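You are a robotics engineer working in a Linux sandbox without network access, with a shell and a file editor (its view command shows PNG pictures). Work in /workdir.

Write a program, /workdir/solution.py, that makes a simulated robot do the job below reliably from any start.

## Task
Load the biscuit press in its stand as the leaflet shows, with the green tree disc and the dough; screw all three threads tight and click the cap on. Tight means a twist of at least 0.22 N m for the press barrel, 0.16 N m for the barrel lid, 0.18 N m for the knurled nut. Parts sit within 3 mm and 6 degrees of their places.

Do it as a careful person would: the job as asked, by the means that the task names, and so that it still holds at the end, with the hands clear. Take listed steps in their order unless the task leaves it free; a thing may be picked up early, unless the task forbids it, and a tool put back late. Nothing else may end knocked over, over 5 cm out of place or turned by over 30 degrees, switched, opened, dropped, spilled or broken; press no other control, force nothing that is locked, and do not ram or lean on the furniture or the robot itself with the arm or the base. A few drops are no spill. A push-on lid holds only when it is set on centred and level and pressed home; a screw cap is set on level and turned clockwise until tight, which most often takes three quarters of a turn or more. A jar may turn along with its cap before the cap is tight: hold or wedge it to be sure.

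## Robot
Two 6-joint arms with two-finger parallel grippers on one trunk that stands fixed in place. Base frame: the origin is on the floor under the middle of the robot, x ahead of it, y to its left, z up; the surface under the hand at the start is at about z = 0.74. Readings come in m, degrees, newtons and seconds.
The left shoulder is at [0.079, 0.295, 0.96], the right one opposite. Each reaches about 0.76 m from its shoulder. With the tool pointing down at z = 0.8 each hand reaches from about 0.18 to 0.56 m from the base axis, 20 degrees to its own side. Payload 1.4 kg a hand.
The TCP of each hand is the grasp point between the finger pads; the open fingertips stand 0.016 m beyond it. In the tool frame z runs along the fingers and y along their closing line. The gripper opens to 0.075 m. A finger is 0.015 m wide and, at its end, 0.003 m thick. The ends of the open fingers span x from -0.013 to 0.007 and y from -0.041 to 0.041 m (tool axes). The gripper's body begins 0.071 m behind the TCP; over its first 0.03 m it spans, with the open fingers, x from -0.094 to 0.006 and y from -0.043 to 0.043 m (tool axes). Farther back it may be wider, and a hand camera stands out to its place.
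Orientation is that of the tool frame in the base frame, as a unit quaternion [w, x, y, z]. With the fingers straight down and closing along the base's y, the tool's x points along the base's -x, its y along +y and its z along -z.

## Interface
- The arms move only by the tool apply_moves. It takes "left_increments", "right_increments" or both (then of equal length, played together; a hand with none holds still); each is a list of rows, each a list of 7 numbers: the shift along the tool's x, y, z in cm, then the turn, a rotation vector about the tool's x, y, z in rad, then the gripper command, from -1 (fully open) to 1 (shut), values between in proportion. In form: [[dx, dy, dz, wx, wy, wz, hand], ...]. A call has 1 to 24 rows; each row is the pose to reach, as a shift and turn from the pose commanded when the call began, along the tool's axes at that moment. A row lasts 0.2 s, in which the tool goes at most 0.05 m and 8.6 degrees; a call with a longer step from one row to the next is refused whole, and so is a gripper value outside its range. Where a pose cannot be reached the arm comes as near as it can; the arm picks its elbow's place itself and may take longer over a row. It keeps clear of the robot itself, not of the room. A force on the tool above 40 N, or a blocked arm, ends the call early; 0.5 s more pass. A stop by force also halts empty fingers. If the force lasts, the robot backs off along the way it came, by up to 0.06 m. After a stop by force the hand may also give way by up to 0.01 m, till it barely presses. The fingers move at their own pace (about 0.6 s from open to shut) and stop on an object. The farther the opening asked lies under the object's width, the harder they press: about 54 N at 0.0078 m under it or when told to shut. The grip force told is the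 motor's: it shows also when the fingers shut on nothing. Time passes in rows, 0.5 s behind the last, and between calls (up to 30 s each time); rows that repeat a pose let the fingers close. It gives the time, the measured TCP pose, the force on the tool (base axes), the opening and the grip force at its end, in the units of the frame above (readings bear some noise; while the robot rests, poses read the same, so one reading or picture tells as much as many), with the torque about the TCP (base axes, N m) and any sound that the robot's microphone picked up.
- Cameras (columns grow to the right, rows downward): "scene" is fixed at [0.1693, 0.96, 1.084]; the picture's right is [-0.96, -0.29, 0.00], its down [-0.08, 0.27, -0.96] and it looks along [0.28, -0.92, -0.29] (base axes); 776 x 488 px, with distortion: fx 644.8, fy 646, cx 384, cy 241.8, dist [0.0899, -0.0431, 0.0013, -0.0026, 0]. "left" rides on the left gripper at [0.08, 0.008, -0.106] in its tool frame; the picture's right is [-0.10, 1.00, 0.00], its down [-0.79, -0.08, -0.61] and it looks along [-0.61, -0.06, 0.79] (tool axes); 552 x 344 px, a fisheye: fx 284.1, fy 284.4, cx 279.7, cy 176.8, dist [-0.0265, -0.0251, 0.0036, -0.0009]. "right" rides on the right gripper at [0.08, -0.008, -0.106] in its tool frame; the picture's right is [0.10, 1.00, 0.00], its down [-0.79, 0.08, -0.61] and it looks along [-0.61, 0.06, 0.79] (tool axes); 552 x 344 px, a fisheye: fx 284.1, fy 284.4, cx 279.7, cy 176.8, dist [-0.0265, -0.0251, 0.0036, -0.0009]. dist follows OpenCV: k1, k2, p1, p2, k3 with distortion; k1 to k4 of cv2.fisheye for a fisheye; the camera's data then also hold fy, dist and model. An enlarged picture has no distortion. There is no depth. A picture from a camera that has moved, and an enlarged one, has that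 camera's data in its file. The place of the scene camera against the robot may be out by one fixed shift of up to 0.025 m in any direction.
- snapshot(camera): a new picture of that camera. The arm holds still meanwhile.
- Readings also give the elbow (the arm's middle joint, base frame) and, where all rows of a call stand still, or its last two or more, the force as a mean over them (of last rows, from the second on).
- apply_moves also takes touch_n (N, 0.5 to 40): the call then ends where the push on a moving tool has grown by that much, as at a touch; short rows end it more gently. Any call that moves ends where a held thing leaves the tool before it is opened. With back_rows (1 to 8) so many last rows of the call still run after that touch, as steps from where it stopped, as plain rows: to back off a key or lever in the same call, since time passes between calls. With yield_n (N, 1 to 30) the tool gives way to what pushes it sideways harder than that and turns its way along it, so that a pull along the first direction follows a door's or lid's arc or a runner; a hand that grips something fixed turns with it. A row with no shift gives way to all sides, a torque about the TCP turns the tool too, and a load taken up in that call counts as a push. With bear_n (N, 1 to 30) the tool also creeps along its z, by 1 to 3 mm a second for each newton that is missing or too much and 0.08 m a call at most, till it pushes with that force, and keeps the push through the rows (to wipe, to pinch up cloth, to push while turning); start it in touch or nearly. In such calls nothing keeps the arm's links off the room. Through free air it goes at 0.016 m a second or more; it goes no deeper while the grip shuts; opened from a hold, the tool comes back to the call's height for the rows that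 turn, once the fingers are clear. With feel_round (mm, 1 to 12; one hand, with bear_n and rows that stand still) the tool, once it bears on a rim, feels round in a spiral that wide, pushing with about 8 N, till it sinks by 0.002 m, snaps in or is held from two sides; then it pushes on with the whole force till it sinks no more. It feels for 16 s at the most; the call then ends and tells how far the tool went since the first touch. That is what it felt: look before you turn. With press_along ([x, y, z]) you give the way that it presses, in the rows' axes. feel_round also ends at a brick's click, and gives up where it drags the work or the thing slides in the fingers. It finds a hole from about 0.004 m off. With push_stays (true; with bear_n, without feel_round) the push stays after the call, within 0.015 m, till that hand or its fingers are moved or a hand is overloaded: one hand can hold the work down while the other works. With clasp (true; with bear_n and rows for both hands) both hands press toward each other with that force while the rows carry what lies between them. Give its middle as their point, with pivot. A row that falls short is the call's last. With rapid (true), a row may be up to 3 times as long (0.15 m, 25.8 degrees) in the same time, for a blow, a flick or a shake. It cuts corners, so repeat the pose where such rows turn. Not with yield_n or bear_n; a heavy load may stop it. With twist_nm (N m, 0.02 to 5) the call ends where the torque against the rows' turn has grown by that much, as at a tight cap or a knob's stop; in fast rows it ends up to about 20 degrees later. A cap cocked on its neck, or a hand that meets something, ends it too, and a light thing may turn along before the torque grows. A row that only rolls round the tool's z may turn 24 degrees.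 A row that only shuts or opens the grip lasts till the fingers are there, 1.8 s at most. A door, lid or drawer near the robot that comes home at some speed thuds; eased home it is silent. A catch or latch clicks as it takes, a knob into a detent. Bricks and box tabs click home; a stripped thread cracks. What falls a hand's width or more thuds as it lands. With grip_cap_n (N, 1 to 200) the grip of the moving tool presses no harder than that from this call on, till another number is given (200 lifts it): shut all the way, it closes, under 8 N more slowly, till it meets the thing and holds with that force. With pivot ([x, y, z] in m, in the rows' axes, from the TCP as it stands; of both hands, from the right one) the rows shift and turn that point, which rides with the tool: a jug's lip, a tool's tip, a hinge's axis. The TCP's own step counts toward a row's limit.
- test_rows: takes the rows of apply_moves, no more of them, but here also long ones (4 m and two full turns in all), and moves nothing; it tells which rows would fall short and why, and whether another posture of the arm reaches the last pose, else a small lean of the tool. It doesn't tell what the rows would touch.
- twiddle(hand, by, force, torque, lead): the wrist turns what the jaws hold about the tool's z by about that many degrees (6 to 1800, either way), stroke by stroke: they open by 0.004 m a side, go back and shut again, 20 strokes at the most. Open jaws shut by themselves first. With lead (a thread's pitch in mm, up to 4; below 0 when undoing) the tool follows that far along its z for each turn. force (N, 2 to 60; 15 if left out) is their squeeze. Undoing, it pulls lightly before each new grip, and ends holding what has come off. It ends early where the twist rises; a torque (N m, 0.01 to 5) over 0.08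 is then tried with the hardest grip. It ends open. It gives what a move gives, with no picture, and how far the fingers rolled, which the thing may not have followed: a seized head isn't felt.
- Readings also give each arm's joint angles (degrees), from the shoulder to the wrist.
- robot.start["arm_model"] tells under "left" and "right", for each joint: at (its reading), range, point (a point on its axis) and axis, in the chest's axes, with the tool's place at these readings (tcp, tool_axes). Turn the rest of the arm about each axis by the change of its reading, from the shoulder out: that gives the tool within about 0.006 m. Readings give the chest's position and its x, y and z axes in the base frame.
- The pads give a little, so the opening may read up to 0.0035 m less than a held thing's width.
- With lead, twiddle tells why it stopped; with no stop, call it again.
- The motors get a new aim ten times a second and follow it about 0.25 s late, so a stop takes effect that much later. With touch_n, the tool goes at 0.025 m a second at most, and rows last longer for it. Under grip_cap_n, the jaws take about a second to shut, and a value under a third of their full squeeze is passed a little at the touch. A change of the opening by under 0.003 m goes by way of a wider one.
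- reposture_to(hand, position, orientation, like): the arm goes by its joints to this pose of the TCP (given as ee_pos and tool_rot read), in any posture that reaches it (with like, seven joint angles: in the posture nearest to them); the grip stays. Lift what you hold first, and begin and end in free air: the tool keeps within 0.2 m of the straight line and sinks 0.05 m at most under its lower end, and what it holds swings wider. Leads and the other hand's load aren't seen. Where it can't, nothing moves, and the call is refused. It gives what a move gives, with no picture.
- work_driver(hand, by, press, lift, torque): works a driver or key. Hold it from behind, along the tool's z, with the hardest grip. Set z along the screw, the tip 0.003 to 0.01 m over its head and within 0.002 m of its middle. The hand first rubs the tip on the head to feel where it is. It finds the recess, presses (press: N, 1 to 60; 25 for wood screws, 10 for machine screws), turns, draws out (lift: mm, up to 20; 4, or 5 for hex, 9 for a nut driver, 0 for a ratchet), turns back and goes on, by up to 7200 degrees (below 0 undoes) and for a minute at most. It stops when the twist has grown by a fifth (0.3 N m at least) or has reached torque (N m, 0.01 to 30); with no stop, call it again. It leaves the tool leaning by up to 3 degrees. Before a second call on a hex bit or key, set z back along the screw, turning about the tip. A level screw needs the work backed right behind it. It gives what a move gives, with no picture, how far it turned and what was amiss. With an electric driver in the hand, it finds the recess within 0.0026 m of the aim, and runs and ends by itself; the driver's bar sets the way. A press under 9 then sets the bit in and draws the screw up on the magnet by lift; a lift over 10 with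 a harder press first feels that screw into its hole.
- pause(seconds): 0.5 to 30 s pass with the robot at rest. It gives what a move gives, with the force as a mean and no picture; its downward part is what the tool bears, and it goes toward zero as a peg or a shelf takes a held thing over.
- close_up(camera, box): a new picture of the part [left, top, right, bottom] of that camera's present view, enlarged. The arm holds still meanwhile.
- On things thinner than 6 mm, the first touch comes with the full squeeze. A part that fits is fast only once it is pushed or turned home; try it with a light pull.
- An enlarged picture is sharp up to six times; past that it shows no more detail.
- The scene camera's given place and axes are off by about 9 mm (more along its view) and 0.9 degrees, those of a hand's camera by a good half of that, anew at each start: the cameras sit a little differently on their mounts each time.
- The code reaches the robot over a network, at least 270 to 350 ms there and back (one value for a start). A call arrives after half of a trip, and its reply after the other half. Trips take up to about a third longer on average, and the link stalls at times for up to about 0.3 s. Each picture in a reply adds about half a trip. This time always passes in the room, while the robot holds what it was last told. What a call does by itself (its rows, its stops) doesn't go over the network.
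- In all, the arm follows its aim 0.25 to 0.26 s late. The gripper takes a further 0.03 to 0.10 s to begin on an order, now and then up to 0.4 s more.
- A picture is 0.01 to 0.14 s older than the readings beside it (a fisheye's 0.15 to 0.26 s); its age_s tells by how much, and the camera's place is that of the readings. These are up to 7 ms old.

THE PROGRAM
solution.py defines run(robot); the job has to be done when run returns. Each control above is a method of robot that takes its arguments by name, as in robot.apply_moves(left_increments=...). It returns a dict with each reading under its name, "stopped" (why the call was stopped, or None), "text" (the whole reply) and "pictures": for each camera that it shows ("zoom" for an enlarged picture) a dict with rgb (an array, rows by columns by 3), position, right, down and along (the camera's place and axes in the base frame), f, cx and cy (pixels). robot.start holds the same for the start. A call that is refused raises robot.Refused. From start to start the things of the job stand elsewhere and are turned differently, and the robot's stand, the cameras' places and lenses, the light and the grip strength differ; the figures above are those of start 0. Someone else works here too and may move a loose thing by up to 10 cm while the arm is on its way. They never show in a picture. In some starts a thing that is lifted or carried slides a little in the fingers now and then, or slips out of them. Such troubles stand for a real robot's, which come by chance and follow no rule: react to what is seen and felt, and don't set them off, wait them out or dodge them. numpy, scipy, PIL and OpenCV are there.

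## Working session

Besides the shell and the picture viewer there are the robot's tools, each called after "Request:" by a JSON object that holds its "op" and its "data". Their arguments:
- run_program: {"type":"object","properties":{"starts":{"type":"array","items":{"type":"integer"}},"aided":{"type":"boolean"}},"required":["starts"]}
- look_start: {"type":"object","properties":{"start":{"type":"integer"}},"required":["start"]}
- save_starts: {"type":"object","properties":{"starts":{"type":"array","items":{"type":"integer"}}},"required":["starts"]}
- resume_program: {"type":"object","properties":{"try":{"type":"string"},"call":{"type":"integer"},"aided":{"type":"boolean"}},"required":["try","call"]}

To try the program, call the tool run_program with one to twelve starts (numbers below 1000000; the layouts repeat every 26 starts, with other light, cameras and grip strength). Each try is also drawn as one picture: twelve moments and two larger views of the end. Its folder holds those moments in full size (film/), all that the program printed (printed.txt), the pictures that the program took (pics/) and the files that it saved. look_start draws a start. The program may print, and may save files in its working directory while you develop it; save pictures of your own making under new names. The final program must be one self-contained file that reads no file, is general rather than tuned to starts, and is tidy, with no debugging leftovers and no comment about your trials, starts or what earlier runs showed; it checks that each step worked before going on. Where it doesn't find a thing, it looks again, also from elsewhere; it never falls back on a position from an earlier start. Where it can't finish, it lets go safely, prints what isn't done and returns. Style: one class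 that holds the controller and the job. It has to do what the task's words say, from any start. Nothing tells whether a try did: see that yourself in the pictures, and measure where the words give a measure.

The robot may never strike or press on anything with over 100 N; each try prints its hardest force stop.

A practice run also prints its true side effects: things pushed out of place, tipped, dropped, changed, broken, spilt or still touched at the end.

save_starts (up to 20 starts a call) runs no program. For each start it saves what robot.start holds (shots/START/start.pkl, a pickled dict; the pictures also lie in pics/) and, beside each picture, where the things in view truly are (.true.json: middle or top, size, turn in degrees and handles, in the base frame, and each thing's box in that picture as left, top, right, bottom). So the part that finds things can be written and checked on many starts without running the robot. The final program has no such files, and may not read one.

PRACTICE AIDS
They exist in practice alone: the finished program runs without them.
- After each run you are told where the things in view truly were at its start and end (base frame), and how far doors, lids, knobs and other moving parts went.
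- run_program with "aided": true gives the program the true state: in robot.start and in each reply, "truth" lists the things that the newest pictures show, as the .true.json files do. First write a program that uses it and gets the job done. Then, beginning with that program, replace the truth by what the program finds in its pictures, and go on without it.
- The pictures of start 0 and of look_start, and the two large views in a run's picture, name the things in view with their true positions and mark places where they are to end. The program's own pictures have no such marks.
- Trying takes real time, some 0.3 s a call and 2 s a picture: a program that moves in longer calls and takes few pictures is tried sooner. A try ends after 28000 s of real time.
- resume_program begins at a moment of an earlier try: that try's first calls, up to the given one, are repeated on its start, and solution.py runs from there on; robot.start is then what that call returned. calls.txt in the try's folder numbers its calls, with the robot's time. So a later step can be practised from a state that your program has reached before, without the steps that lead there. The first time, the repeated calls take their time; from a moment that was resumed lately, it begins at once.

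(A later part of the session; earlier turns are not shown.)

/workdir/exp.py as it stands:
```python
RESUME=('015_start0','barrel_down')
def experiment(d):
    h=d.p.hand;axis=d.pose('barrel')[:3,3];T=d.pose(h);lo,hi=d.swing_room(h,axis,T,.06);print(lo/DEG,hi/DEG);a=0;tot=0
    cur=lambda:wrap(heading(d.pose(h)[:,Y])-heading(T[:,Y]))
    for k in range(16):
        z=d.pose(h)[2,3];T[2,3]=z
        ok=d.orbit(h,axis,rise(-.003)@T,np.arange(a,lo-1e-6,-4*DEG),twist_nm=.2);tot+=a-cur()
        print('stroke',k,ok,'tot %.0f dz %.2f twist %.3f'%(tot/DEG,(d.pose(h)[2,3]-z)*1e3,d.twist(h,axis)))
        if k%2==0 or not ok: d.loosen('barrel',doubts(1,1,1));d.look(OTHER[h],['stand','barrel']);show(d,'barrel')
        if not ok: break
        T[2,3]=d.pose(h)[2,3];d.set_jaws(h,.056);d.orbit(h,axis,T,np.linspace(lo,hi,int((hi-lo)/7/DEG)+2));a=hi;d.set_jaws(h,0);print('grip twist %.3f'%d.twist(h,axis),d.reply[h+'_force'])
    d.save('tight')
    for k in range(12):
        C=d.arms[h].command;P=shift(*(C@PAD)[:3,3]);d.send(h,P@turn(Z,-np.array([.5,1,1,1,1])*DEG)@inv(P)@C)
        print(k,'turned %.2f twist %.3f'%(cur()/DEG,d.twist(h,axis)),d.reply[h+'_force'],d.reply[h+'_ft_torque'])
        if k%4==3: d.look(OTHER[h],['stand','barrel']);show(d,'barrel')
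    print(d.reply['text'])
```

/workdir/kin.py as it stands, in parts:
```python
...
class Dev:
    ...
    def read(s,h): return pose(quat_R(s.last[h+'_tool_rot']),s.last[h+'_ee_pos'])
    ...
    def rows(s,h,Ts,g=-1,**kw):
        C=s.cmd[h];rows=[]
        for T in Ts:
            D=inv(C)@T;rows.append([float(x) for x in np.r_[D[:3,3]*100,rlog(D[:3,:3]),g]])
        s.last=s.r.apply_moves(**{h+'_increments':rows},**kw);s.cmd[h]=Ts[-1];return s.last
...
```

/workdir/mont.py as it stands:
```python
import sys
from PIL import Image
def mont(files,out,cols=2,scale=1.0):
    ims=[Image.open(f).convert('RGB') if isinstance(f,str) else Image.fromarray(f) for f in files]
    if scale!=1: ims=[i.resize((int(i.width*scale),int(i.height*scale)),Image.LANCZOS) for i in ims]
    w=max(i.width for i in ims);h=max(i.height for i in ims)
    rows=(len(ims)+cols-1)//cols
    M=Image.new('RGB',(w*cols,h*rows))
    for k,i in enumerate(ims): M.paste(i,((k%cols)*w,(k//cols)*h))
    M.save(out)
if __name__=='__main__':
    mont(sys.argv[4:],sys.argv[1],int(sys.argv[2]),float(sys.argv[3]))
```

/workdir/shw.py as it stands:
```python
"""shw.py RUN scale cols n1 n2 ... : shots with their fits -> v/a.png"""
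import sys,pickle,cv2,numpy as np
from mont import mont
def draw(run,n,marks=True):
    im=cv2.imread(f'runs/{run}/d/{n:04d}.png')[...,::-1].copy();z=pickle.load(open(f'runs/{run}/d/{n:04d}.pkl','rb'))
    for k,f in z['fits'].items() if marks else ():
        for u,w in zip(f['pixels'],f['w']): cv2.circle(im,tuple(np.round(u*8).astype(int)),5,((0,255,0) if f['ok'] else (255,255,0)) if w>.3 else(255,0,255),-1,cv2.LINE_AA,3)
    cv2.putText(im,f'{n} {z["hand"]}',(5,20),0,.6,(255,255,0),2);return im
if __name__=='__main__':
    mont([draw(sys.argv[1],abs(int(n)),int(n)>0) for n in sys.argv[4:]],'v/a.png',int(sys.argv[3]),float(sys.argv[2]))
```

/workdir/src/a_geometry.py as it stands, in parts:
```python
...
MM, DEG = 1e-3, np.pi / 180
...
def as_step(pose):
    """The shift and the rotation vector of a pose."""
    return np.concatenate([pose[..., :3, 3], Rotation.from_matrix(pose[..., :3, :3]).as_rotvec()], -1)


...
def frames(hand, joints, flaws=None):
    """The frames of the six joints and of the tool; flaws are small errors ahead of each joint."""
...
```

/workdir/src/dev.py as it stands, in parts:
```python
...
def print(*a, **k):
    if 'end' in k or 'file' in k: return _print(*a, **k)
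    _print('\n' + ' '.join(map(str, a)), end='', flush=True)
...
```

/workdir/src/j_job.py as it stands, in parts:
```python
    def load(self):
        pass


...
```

```bash
cd /workdir && ./lg | tail -n +91 | grep -v -e '{}' -e '^left' -e '^chest'| head -40
```

```text
2 turned -1.85 twist 0.218 [0.8, 0.9, 0.5] [-0.06, -0.01, 0.22]
3 turned -2.13 twist 0.341 [0.2, -1.5, -0.6] [-0.02, -0.11, 0.33]
   #199l stand 0.76/1/0.1 MISS-barrel 0.24/7/7.1
>> barrel est [  1.    1.6 105.5] foot 60.5 lean 1.3 true [ 1.  0. 69.] yaw -7.0 tilt 1 stand [0.421, 0.078] 164.0
4 turned -3.07 twist 0.388 [-0.1, -1.1, 0.8] [-0.04, -0.03, 0.38]
5 turned -4.02 twist 0.416 [0.6, -1.7, 0.2] [-0.09, -0.03, 0.4]
6 turned -4.70 twist 0.488 [-0.6, -1.3, 0.3] [-0.08, -0.03, 0.48]
7 turned -5.51 twist 0.496 [0.2, -1.7, 0.8] [-0.08, -0.03, 0.48]
   #204l MISS-stand 0.30/0/0.1 MISS-barrel 0.26/8/7.4
>> barrel est [ -0.7   1.7 105.3] foot 60.4 lean 1.8 true [ 0.  0. 69.] yaw -10.0 tilt 1 stand [0.421, 0.078] 162.0
8 turned -6.45 twist 0.512 [-1.2, -3.0, 0.5] [-0.11, -0.04, 0.49]
9 turned -7.74 twist 0.518 [-0.8, -2.3, -0.9] [-0.09, -0.02, 0.5]
10 turned -8.58 twist 0.466 [-1.7, -2.4, 0.2] [-0.06, -0.03, 0.45]
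11 turned -9.37 twist 0.481 [-1.9, -2.0, 0.5] [-0.08, -0.05, 0.47]
   #209l MISS-stand 0.14/0/0.0 MISS-barrel 0.21/6/6.2
>> barrel est [ -1.4   1.  105.3] foot 60.3 lean 2.1 true [ 0. -1. 69.] yaw -14.0 tilt 1 stand [0.42, 0.079] 159.0
time: 424.6
right_ee_pos: [0.4138, 0.0766, 0.8583]
right_tool_rot: [0.406, -0.263, 0.867, 0.117]
right_force: [-1.9, -2.0, 0.5]
right_mean force: [-0.65, -2.5, 0.1]
right_ft_torque: [-0.08, -0.05, 0.47]
right_grip_width: 0.0446
right_grip_force: 53.9
right_joint angles: [50.1, 30.8, 0.0, 106.4, -6.0, 103.0, 10.4]
right_elbow: [0.1598, -0.1812, 1.1888]
right joints allow a turn about the tool's z of: [100.0, -130.0]
```

```bash
cd /workdir && python3 - <<'EOF'
exec(open('/workdir/src/a_geometry.py').read())
import pickle
np.set_printoptions(suppress=True,linewidth=200,precision=2)
F=np.array([0.15, 0.55, 0.35, 0.33, 0.25, 0.3])*DEG
for run,h in(('013_start0','left'),('009_start7','left')):
  for r in pickle.load(open(f'/workdir/runs/{run}/rows.pkl','rb')):
    if r['hand']==h and r['by']=='travel' and len(r['aims'])>1:
        q=r['aims'][-1]-F*np.clip((r['aims'][-1]-r['aims'][-2])/.15/DEG,-1,1)
        A,B=frames(h,q)[6],frames(h,r['q'])[6];print(r['n'],(A-B)[:3,3]*1e3,as_step(A@inv(B))[3:]/DEG,as_step(inv(B)@A)[:3]*1e3,(q-r['q'])/DEG)
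  print()
EOF
```

```text
1 [ 1.56 -0.32 -1.91] [-0.09  0.22  0.06] [ 0.15 -0.71  2.38] [ 0.23  0.38  0.17 -0.31  0.16  0.24]
8 [ 1.12  2.23 -0.29] [ 0.14 -0.17 -0.31] [0.29 2.49 0.2 ] [-0.42 -0.1   0.18 -0.15 -0.06 -0.76]
10 [ 0.45 -1.18  1.85] [ 0.04  0.03 -0.05] [-0.08 -1.89 -1.19] [ 0.11  0.03 -0.55  0.58  0.04  0.05]
12 [ 0.27 -1.26  0.2 ] [-0.13 -0.09 -0.05] [-1.17 -0.39 -0.42] [ 0.1   0.07 -0.2  -0.01 -0.04  0.04]
14 [-0.6  -0.34 -1.27] [-0.21 -0.02 -0.08] [ 0.13 -1.03  1.  ] [-0.02  0.02  0.38 -0.48 -0.22  0.  ]
16 [ 0.83 -0.72  1.6 ] [-0.09 -0.23  0.01] [-1.41 -0.86 -1.01] [ 0.06 -0.17 -0.17  0.08  0.03  0.07]
18 [ 1.76  0.08 -0.11] [-0.09  0.22  0.06] [-1.24 -0.37  1.19] [ 0.12  0.57 -0.35  0.01  0.09  0.16]
36 [-0.71  0.59  0.54] [-0.01  0.03 -0.27] [ 0.54  0.66 -0.64] [-0.13 -0.16  0.02  0.18 -0.06 -0.4 ]
38 [-0.68  1.06  0.58] [ 0.19 -0.01  0.08] [-0.17  1.24 -0.6 ] [-0.14 -0.25  0.1   0.12  0.16 -0.1 ]
48 [ 1.16 -0.11  1.68] [-0.   -0.09  0.18] [-1.55  0.15 -1.32] [-0.05 -0.04 -0.36  0.33  0.08  0.11]
64 [0.95 0.03 2.34] [ 0.06 -0.5  -0.03] [-1.7  -0.1  -1.86] [ 0.02 -0.38  0.1  -0.23  0.03 -0.02]
66 [0.08 0.96 0.3 ] [-0.1   0.02 -0.21] [ 0.02  0.92 -0.4 ] [-0.2   0.06 -0.21  0.29 -0.3  -0.31]
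79 [ 1.27  0.37 -0.51] [-0.07 -0.16  0.1 ] [-0.5   0.9   0.97] [-0.13  0.16 -0.   -0.34  0.01 -0.04]
108 [0.56 1.75 0.46] [-0.22  0.31  0.38] [-1.05  1.56  0.29] [-0.47  0.57 -0.55  0.33 -0.16  0.02]
125 [ 0.21 -0.47  0.98] [-0.14 -0.15 -0.43] [-1.06 -0.18 -0.23] [-0.14 -0.17 -0.09  0.2  -0.48 -0.35]

1 [1.61 1.3  0.51] [-0.05  0.06  0.28] [-1.77  0.85  0.83] [-0.19  0.5  -0.38 -0.05  0.03  0.1 ]
8 [ 1.32  0.33 -1.  ] [ 0.25 -0.08 -0.26] [-0.46  1.06  1.24] [-0.05  0.32 -0.3   0.07  0.12 -0.38]
10 [-0.11 -0.95  1.65] [-0.19 -0.16 -0.23] [-0.1  -1.5  -1.18] [ 0.05 -0.16 -0.03 -0.11 -0.11 -0.15]
12 [-0.55 -0.17 -0.02] [ 0.13 -0.16 -0.08] [ 0.06 -0.54 -0.2 ] [ 0.13 -0.08  0.18 -0.11  0.21 -0.04]
14 [0.75 1.36 0.82] [ 0.04 -0.22  0.11] [ 1.    0.86 -1.16] [-0.16 -0.17  0.11 -0.07  0.09 -0.13]
16 [-0.15 -0.15  1.66] [-0.02 -0.51 -0.15] [-1.07 -0.73 -1.05] [ 0.09 -0.34  0.27 -0.32  0.12 -0.23]
18 [-0.39 -0.61 -1.33] [ 0.1   0.01 -0.27] [ 0.89 -0.68  1.02] [ 0.05  0.16 -0.   -0.01 -0.12 -0.21]
37 [0.23 0.18 2.29] [-0.28 -0.37 -0.06] [-1.91  0.25 -1.28] [-0.05 -0.34  0.3  -0.42 -0.09 -0.07]
56 [ 0.85 -1.11  4.37] [-0.42 -0.46  0.02] [-4.15 -1.12 -1.6 ] [ 0.04 -0.25 -0.23 -0.13  0.06  0.03]
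75 [0.34 0.66 4.01] [-0.25 -0.33 -0.07] [-3.03  0.74 -2.64] [-0.12 -0.43 -0.01  0.06 -0.16 -0.1 ]
94 [-1.01  0.38  1.62] [-0.24 -0.22 -0.08] [-0.75 -0.35 -1.77] [ 0.01 -0.47  0.54 -0.4  -0.09  0.  ]
113 [-0.25 -0.29  2.73] [-0.04 -0.36  0.05] [-2.1  -0.52 -1.7 ] [ 0.12 -0.27  0.02 -0.06  0.27 -0.07]
132 [ 0.79  1.11 -0.03] [-0.14  0.61  0.24] [-0.78  0.87  0.71] [-0.16  0.79 -0.66  0.49  0.07  0.05]
```

```bash
cd /workdir && ls && cat build.sh && cat lg && wc -l src/*
```

```text
__pycache__
build.sh
c1.py
c2.py
c3.py
c4.py
c5.py
c6.py
c6b.py
c7.py
cal1.pkl
exp.py
kin.py
lg
mont.py
mounts.pkl
old
pics
runs
shapes.py
shots
shw.py
solution.py
src
start0
v
vis.py
#!/bin/sh
# build.sh        -> dev build (src/[a-z]_*.py + src/dev.py + exp.py);  build.sh final -> final program
cd /workdir
if [ "$1" = final ]; then cat src/[a-z]_*.py > solution.py; else cat src/[a-z]_*.py src/dev.py ${1:-exp.py} > solution.py; fi
python3 -m py_compile solution.py
#!/bin/sh
# lg [run] : print a log
cd /workdir; r=${1:+runs/$1/}; cut -c1-${W:-190} ${r:-$(ls -d runs/*/ | tail -1)}log.txt; echo
  221 src/a_geometry.py
  115 src/b_shapes.py
  140 src/c_edges.py
   82 src/dev.py
  152 src/e_state.py
  100 src/f_seeing.py
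  102 src/h_moving.py
  120 src/i_handling.py
    6 src/j_job.py
 1038 total
```

```bash
cd /workdir && cat src/a_geometry.py src/b_shapes.py
```

```text
"""Loads the biscuit press: ring, tree disc, barrel, dough, plunger, lid, finger bar, nut and cap.

Every part has a small mesh whose edges are fitted to close-ups from the hand cameras. One Kalman
filter turns these fits into the places of the parts and the errors of both arms. One hand works
while the other watches from the side. Lengths are in metres unless said otherwise, angles in
radians, and poses are 4 x 4 matrices (or stacks of them).
"""
from itertools import product
from types import SimpleNamespace as Record

import cv2
import numpy as np
from numpy.linalg import inv, norm
from scipy.spatial.transform import Rotation

MM, DEG = 1e-3, np.pi / 180
X, Y, Z = range(3)
HANDS = ("left", "right")
OTHER = {"left": "right", "right": "left"}
SIDE = {"left": -1, "right": 1}
TABLE = 0.74


# ------------------------------------------------------------------------------------------ poses

def shift(x, y, z):
    offset = np.stack(np.broadcast_arrays(x, y, z), -1)
    pose = np.tile(np.eye(4), offset.shape[:-1] + (1, 1))
    pose[..., :3, 3] = offset
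    return pose


def rise(z):
    return shift(0, 0, z)


def turn(axis, angle):
    pose = np.tile(np.eye(4), np.shape(angle) + (1, 1))
    i, j = (axis + 1) % 3, (axis + 2) % 3
    pose[..., i, i] = pose[..., j, j] = np.cos(angle)
    pose[..., j, i], pose[..., i, j] = np.sin(angle), -np.sin(angle)
    return pose


def as_pose(step):
    """The pose for a shift and a rotation vector."""
    pose = shift(*step[:3])
    pose[:3, :3] = cv2.Rodrigues(np.array(step[3:], float))[0]
    return pose


def as_step(pose):
    """The shift and the rotation vector of a pose."""
    return np.concatenate([pose[..., :3, 3], Rotation.from_matrix(pose[..., :3, :3]).as_rotvec()], -1)


def apply(pose, points):
    return np.asarray(points) @ pose[:3, :3].T + pose[:3, 3]


def adjoint(pose):
    """Maps a small step in a pose's own axes to the same motion about the origin."""
    out = np.kron(np.eye(2), pose[:3, :3])
    out[:3, 3:] = np.cross(pose[:3, 3], pose[:3, :3].T).T
    return out


def wrap(angle, period=2 * np.pi):
    return (angle + period / 2) % period - period / 2


def heading(vector):
    return np.arctan2(vector[..., Y], vector[..., X])


def lean(pose):
    return np.arccos(np.clip(pose[..., Z, Z], -1, 1))


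def grid(*axes):
    return [values.ravel() for values in np.meshgrid(*axes, indexing="ij")]


# ------------------------------------------------------------------------------------------- arms

JOINT_AXES = (Z, Y, Y, Y, X, Z)
JOINT_ZEROS = np.array([0, 0, 0, 0, 90, 0]) * DEG
JOINT_LIMITS = np.array([[-100, -85, 22, -88, 8, -118], [125, 118, 172, 88, 172, 118]]) * DEG
LINKS = np.array([[20, 0, 0], [0, 0, 264], [-60, 0, 245], [0, 0, 74.1], [0, 0, 0], [44, 0, 166.2]]) * MM
PARKED = np.array([-15, -30, 115, 55, 90, 0]) * DEG
FULL_OPENING = 0.075
PAD = shift(0.5 * MM, 0, 9 * MM)
# Sections of a finger in mm: z, back edge, inner face and outer face. Its front is flat.
FINGER = np.array([[-62, -94, 3.9, 24.6], [-50.4, -64.5, 3.2, 23.7], [-11.7, -29.8, 0.83, 7.54],
                   [1.7, -17.7, 0, 5.13], [15.5, -5.25, 0, 2.64]])
FINGER_FRONT = 6.1


def shoulder(hand):
    return np.array([0.06, -0.3 * SIDE[hand], 0.96])


def joint_signs(hand):
    return np.array([SIDE[hand], 1, 1, 1, SIDE[hand], SIDE[hand]])


def frames(hand, joints, flaws=None):
    """The frames of the six joints and of the tool; flaws are small errors ahead of each joint."""
    angles = (joints - JOINT_ZEROS) * joint_signs(hand)
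    chain = [shift(*shoulder(hand))]
    for i, axis in enumerate(JOINT_AXES):
        if flaws is not None:
            chain[i] = chain[i] @ flaws[i]
        chain.append(chain[i] @ turn(axis, angles[..., i]) @ shift(*LINKS[i]))
    return chain


def solve_joints(hand, tool):
    """Inverse kinematics. A pose out of reach gives a stretched elbow, which is past its limit."""
    wrist = (tool @ np.append(-LINKS[5], 1))[..., :3] - shoulder(hand)
    swing = heading(wrist)
    local = turn(Z, -swing) @ tool
    pitch = np.arctan2(local[..., X, Z], local[..., Z, Z])
    out = norm(wrist[..., :2], axis=-1) - LINKS[0, X] - LINKS[3, Z] * np.sin(pitch)
    up = wrist[..., Z] - LINKS[3, Z] * np.cos(pitch)
    upper, fore = norm(LINKS[1:3], axis=1)
    bend = np.arccos(np.clip((out ** 2 + up ** 2 - upper ** 2 - fore ** 2) / (2 * upper * fore), -1, 1))
    lift = np.arctan2(out, up) - np.arctan2(fore * np.sin(bend), upper + fore * np.cos(bend))
    elbow = bend - np.arctan2(LINKS[2, X], LINKS[2, Z])
    angles = [swing, lift, elbow, wrap(pitch - lift - elbow), -np.arcsin(np.clip(local[..., Y, Z], -1, 1)),
              np.arctan2(local[..., Y, X], local[..., Y, Y])]
    return np.stack(angles, -1) * joint_signs(hand) + JOINT_ZEROS


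def joint_room(joints):
    """How far the nearest joint is from its limit."""
    return np.minimum(joints - JOINT_LIMITS[0], JOINT_LIMITS[1] - joints).min(-1)


def gravity_loads(hand, joints):
    """A rough torque of the arm's own weight on each joint."""
    chain = frames(hand, joints)
    masses = [(2, chain[2], 1.2), (3, chain[3], 0.8), (4, chain[4], 0.5), (6, chain[6] @ shift(-0.044, 0, -0.1), 1)]
    loads = np.zeros(np.shape(joints))
    for (i, axis), (link, frame, mass) in product(enumerate(JOINT_AXES), masses):
        if link > i:
            moment = np.cross(frame[..., :3, 3] - chain[i][..., :3, 3], [0, 0, -9.8 * mass])
            loads[..., i] += (moment * chain[i][..., :3, axis]).sum(-1)
    return loads * joint_signs(hand)


def grip_pose(azimuth, pitch, height):
    """The tool in a part's frame, its pads on the part's axis and its fingers pitched from upright."""
    return rise(height) @ turn(Z, azimuth) @ turn(Y, np.pi - pitch) @ inv(PAD)


def hand_balls(opening):
    """Balls (x, y, z, radius) that cover the gripper and its camera, in the tool's frame."""
    balls = []
    for z in (14, 8, 0, -10, -22, -35, -48, -60):
        back, inner, outer = (np.interp(z, FINGER[:, 0], FINGER[:, k]) for k in (1, 2, 3))
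        radius = (outer - inner) / 2
        for x, side in product(np.linspace(back + radius, FINGER_FRONT - radius, 2 if z > 5 else 4), (-1, 1)):
            balls.append([x, side * (opening / MM / 2 + inner + radius), z, radius])
    balls += [[x, y, -72, 8] for x, y in product(range(-86, 0, 14), (-10, 0, 10))]
    balls += [[x, y, -86, 20] for x, y in product((-74, -44, -14), (-32, 0, 32))]
    balls += [[-44, 0, z, 40] for z in (-115, -145, -175)]
    balls += [[15, 0, -119, 14], [50, 0, -119, 16], [89, -8, -118, 17], [89, 8, -118, 17]]
    return np.array(balls) * MM


def carried(frame, balls):
    return balls[:, :3] @ np.swapaxes(frame[..., :3, :3], -1, -2) + frame[..., None, :3, 3]


def arm_gaps(chain, tool_balls, solids):
    """The gaps from an arm with these frames to the table, to each solid and to its own upper arm."""
    forearm = np.array([[0, 0, z, 38] for z in range(-200, 1, 40)]) * MM
    wrist = np.array([[-35, 0, -37, 36], [-45, 0, 0, 40]]) * MM
    centres = [carried(chain[3], forearm), carried(chain[4], wrist), carried(chain[6], tool_balls)]
    room = clearance(np.concatenate(centres, -2), np.r_[forearm, wrist, tool_balls][:, 3], solids)
    own = clearance(carried(inv(chain[2]) @ chain[6], tool_balls), tool_balls[:, 3], [(np.eye(4), post(50, -300, 40))])
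    return np.concatenate([room, own[..., 1:]], -1)


def arm_solids(chain):
    """Roomy solids round an arm that stands still."""
    return [(chain[2], post(60, -300, 55)), (chain[3], post(55, -290, 50)),
            (chain[4] @ shift(-0.025, 0, 0), block(70, 50, -80, 45, 40)),
            (chain[6] @ shift(-0.044, 0, 0), block(60, 72, -170, -40, 20)),
            (chain[6] @ shift(-0.02, 0, 0), block(36, 62, -40, 25, 10)),
            (chain[6] @ shift(0.055, 0, 0), block(62, 30, -145, -92, 10))]


# ----------------------------------------------------------------------------------------- solids

def block(half_x, half_y, bottom, top, corner=1):
    """An upright block with rounded corners, given in mm."""
    return np.array([half_x, half_y, bottom, top, corner]) * MM


def post(radius, bottom, top):
    return block(radius, radius, bottom, top, radius)


def clearance(centres, radii, solids):
    """For each set of balls, its gap to the table and to each of the placed solids."""
    gaps = [(centres[..., Z] - TABLE - radii).min(-1)]
    points = centres.reshape(-1, 3).T.astype(np.float32)
    for pose, solid in solids:
        half_x, half_y, bottom, top, corner = solid.tolist()
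        into = inv(pose).astype(np.float32)
        x, y, z = into[:3, :3] @ points + into[:3, 3:]
        x, y = np.abs(x) - half_x + corner, np.abs(y) - half_y + corner
        side = np.sqrt(np.maximum(x, 0) ** 2 + np.maximum(y, 0) ** 2) + np.minimum(np.maximum(x, y), 0) - corner
        up = np.abs(z - (bottom + top) / 2) - (top - bottom) / 2
        away = np.sqrt(np.maximum(side, 0) ** 2 + np.maximum(up, 0) ** 2) + np.minimum(np.maximum(side, up), 0)
        gaps.append((away.reshape(centres.shape[:-1]) - radii).min(-1))
    return np.stack(gaps, -1)


# ----------------------------------------------------------------------- shapes, all given in mm

AROUND = np.arange(48) * 2 * np.pi / 48


def circle(radius, z):
    return np.c_[radius * np.cos(AROUND), radius * np.sin(AROUND), np.full(len(AROUND), z)]


def hexagon(apothem, z):
    return circle(apothem / np.cos(AROUND % (np.pi / 3) - np.pi / 6), z)


def mirrored(quarter, z):
    half = np.r_[quarter, quarter[::-1] * [-1, 1]]
    return np.c_[np.r_[half, -half], np.full(2 * len(half), z)]


def arc(x, y, radius, first, last, count):
    angles = np.linspace(first, last, count)
    return np.c_[x + radius * np.cos(angles), y + radius * np.sin(angles)]


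def oblong(half_x, half_y, corner, z):
    return mirrored(arc(half_x - corner, half_y - corner, corner, 0, np.pi / 2, 12), z)


def bar_outline(inset, z):
    end = arc(46, 1.9, 9 - inset, 0, np.pi / 2, 6)
    return mirrored(np.r_[end, arc(0, 0, 18.9 - inset, np.arcsin((10.9 - inset) / (18.9 - inset)), 1.48, 6)], z)


def loft(rings, creases=(), opaque=True):
    """A mesh through the rings. Its edges show as outlines, at sharp corners and at the creases."""
    points = np.array(rings) * MM
    count, size = points.shape[:2]
    points = points.reshape(-1, 3)
    here = np.arange(count * size).reshape(count, size)
    ahead = np.roll(here, -1, 1)
    normals = np.cross(points[ahead[1:]] - points[here[:-1]], points[here[1:]] - points[ahead[:-1]])
    normals /= norm(normals, axis=2, keepdims=True) + 1e-15
    level = np.abs(normals[..., Z]).min(1) > 0.9999
    normals[level] = np.sign(normals[level].sum(1, keepdims=True)) * [0, 0, 1]
    one = np.r_[normals[:-1], np.roll(normals, 1, 1)].reshape(-1, 3)
    other = np.r_[normals[1:], normals].reshape(-1, 3)
    sharp = (one * other).sum(1) < 0.6
    sharp[:(count - 2) * size] = np.repeat(np.isin(np.arange(1, count - 1), creases), size)
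    edges = np.c_[np.r_[here[1:-1], here[:-1]].ravel(), np.r_[ahead[1:-1], here[1:]].ravel()]
    faces = np.c_[np.r_[here[:-1], here[:-1]].ravel(), np.r_[ahead[:-1], ahead[1:]].ravel(),
                  np.r_[ahead[1:], here[1:]].ravel()]
    return Record(edges=points[edges], one=one, other=other, sharp=sharp, faces=points[faces if opaque else faces[:0]])


def lathe(profile, creases=(), opaque=True):
    return loft([circle(radius, z) for radius, z in profile], creases, opaque)


def puck(radius, height, bevel):
    return lathe([(0, 0), (radius - bevel, 0), (radius, bevel), (radius, height - bevel), (radius - bevel, height),
                  (0, height)])


def tapered_box(sections):
    """A mesh through rectangles, each given as (x0, x1, y0, y1, z)."""
    rings = [np.array([[x1, y0, z], [x1, y1, z], [x0, y1, z], [x0, y0, z]]) for x0, x1, y0, y1, z in sections]
    return loft([np.tile(rings[0].mean(0), (4, 1)), *rings, np.tile(rings[-1].mean(0), (4, 1))])


def joined(*meshes):
    return Record(**{key: np.concatenate([vars(mesh)[key] for mesh in meshes]) for key in vars(meshes[0])})


def fingers_mesh(opening):
    half = opening / MM / 2
    return joined(*(tapered_box([(back, FINGER_FRONT, *sorted([side * (half + inner), side * (half + outer)]), z)
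                                 for z, back, inner, outer in FINGER]) for side in (-1, 1)))


PALM = tapered_box([(-94, 6, -43, 43, -100), (-94, 6, -70, 70, -58)])
DISC = puck(22.5, 5, 0.6)
MESHES = {
    "stand": loft([circle(0, 0), oblong(64.7, 64.7, 4.9, 0), oblong(68, 68, 8.2, 3.3), oblong(68, 68, 8.2, 22.1),
                   oblong(67.4, 67.4, 7.6, 23.4), oblong(66.1, 66.1, 6.3, 24), circle(45, 24), hexagon(30.05, 24),
                   hexagon(28.67, 22.2), hexagon(28.67, 14), circle(0, 14)], creases=(7, 8, 9)),
    "ring": loft([circle(19, 4), circle(19, 0), hexagon(27.3, 0), hexagon(28, 2.4), hexagon(28, 18), circle(24.7, 18),
                  circle(23.4, 16.9), circle(23.4, 4), circle(19, 4), circle(19, 0)], creases=(4, 5, 6, 8)),
    "disc": DISC, "heart": DISC, "star": DISC,
    "barrel": joined(lathe([(22.3, 71), (22.8, 71), (22.8, 77), (22.3, 77)], creases=(1, 2)),
                     lathe([(20, 0), (22.3, 0), (22.3, 90), (20, 90)], opaque=False)),
    "dough": puck(18, 65, 2.7),
    "plunger": lathe([(0, 0), (18.4, 0), (19.4, 1), (19.4, 8), (18.9, 8.5), (4.95, 8.5), (4.95, 133), (3.6, 135),
                      (0, 135)]),
    "lid": lathe([(0, 0), (27.35, 0), (27.35, 12.8), (26.4, 14.7), (8.8, 14.7), (8.8, 34), (7.8, 35), (5.4, 35),
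                  (5.4, 15), (0, 15)], creases=(7,)),
    "bar": loft([circle(9.5, 9), circle(9.5, 0), bar_outline(1, 0), bar_outline(0, 1.5), bar_outline(0, 7.5),
                 bar_outline(1, 9), circle(9.5, 9), circle(9.5, 0)], creases=(6,)),
    "nut": lathe([(9.4, 12), (9.4, 0), (15.3, 0), (16.2, 1), (16.2, 11), (15.3, 12), (9.4, 12), (9.4, 0)],
                 creases=(5, 6)),
    "cap": lathe([(0, 0), (11.9, 0), (11.9, 11.9), (17.8, 11.9), (18.9, 14.2), (18.9, 22), (15, 26), (0, 26)]),
    "coaster": puck(44, 6, 1),
}
SOLIDS = {
    "stand": [block(68, 68, 0, 24, 8)], "ring": [post(29, 0, 18)],
    "disc": [post(22.5, 0, 5)], "heart": [post(22.5, -18, 5)], "star": [post(22.5, -18, 5)],
    "barrel": [post(22.8, 0, 90)], "dough": [post(18, 0, 65)], "plunger": [post(19.4, 0, 9), post(5, 0, 135)],
    "lid": [post(27.4, 0, 15), post(8.8, 0, 35)], "bar": [post(19, 0, 9), block(55, 11, 0, 9, 9)],
    "nut": [post(16.2, 0, 12)], "cap": [post(12, 0, 12), post(19, 12, 26)], "coaster": [post(44, 0, 6)],
    "leaflet": [block(210, 97, 0, 265)],
}
ROBOT_BODY = [(np.eye(4), block(160, 450, 790, 900)), (np.eye(4), post(80, 0, 1600)),
              *((shift(*shoulder(hand)), post(70, -100, 50)) for hand in HANDS)]
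HEIGHT = {name: max(solid[3] for solid in solids) for name, solids in SOLIDS.items()}
RADIUS = {name: norm(mesh.edges - [0, 0, HEIGHT[name] / 2], axis=2).max() for name, mesh in MESHES.items()}
```

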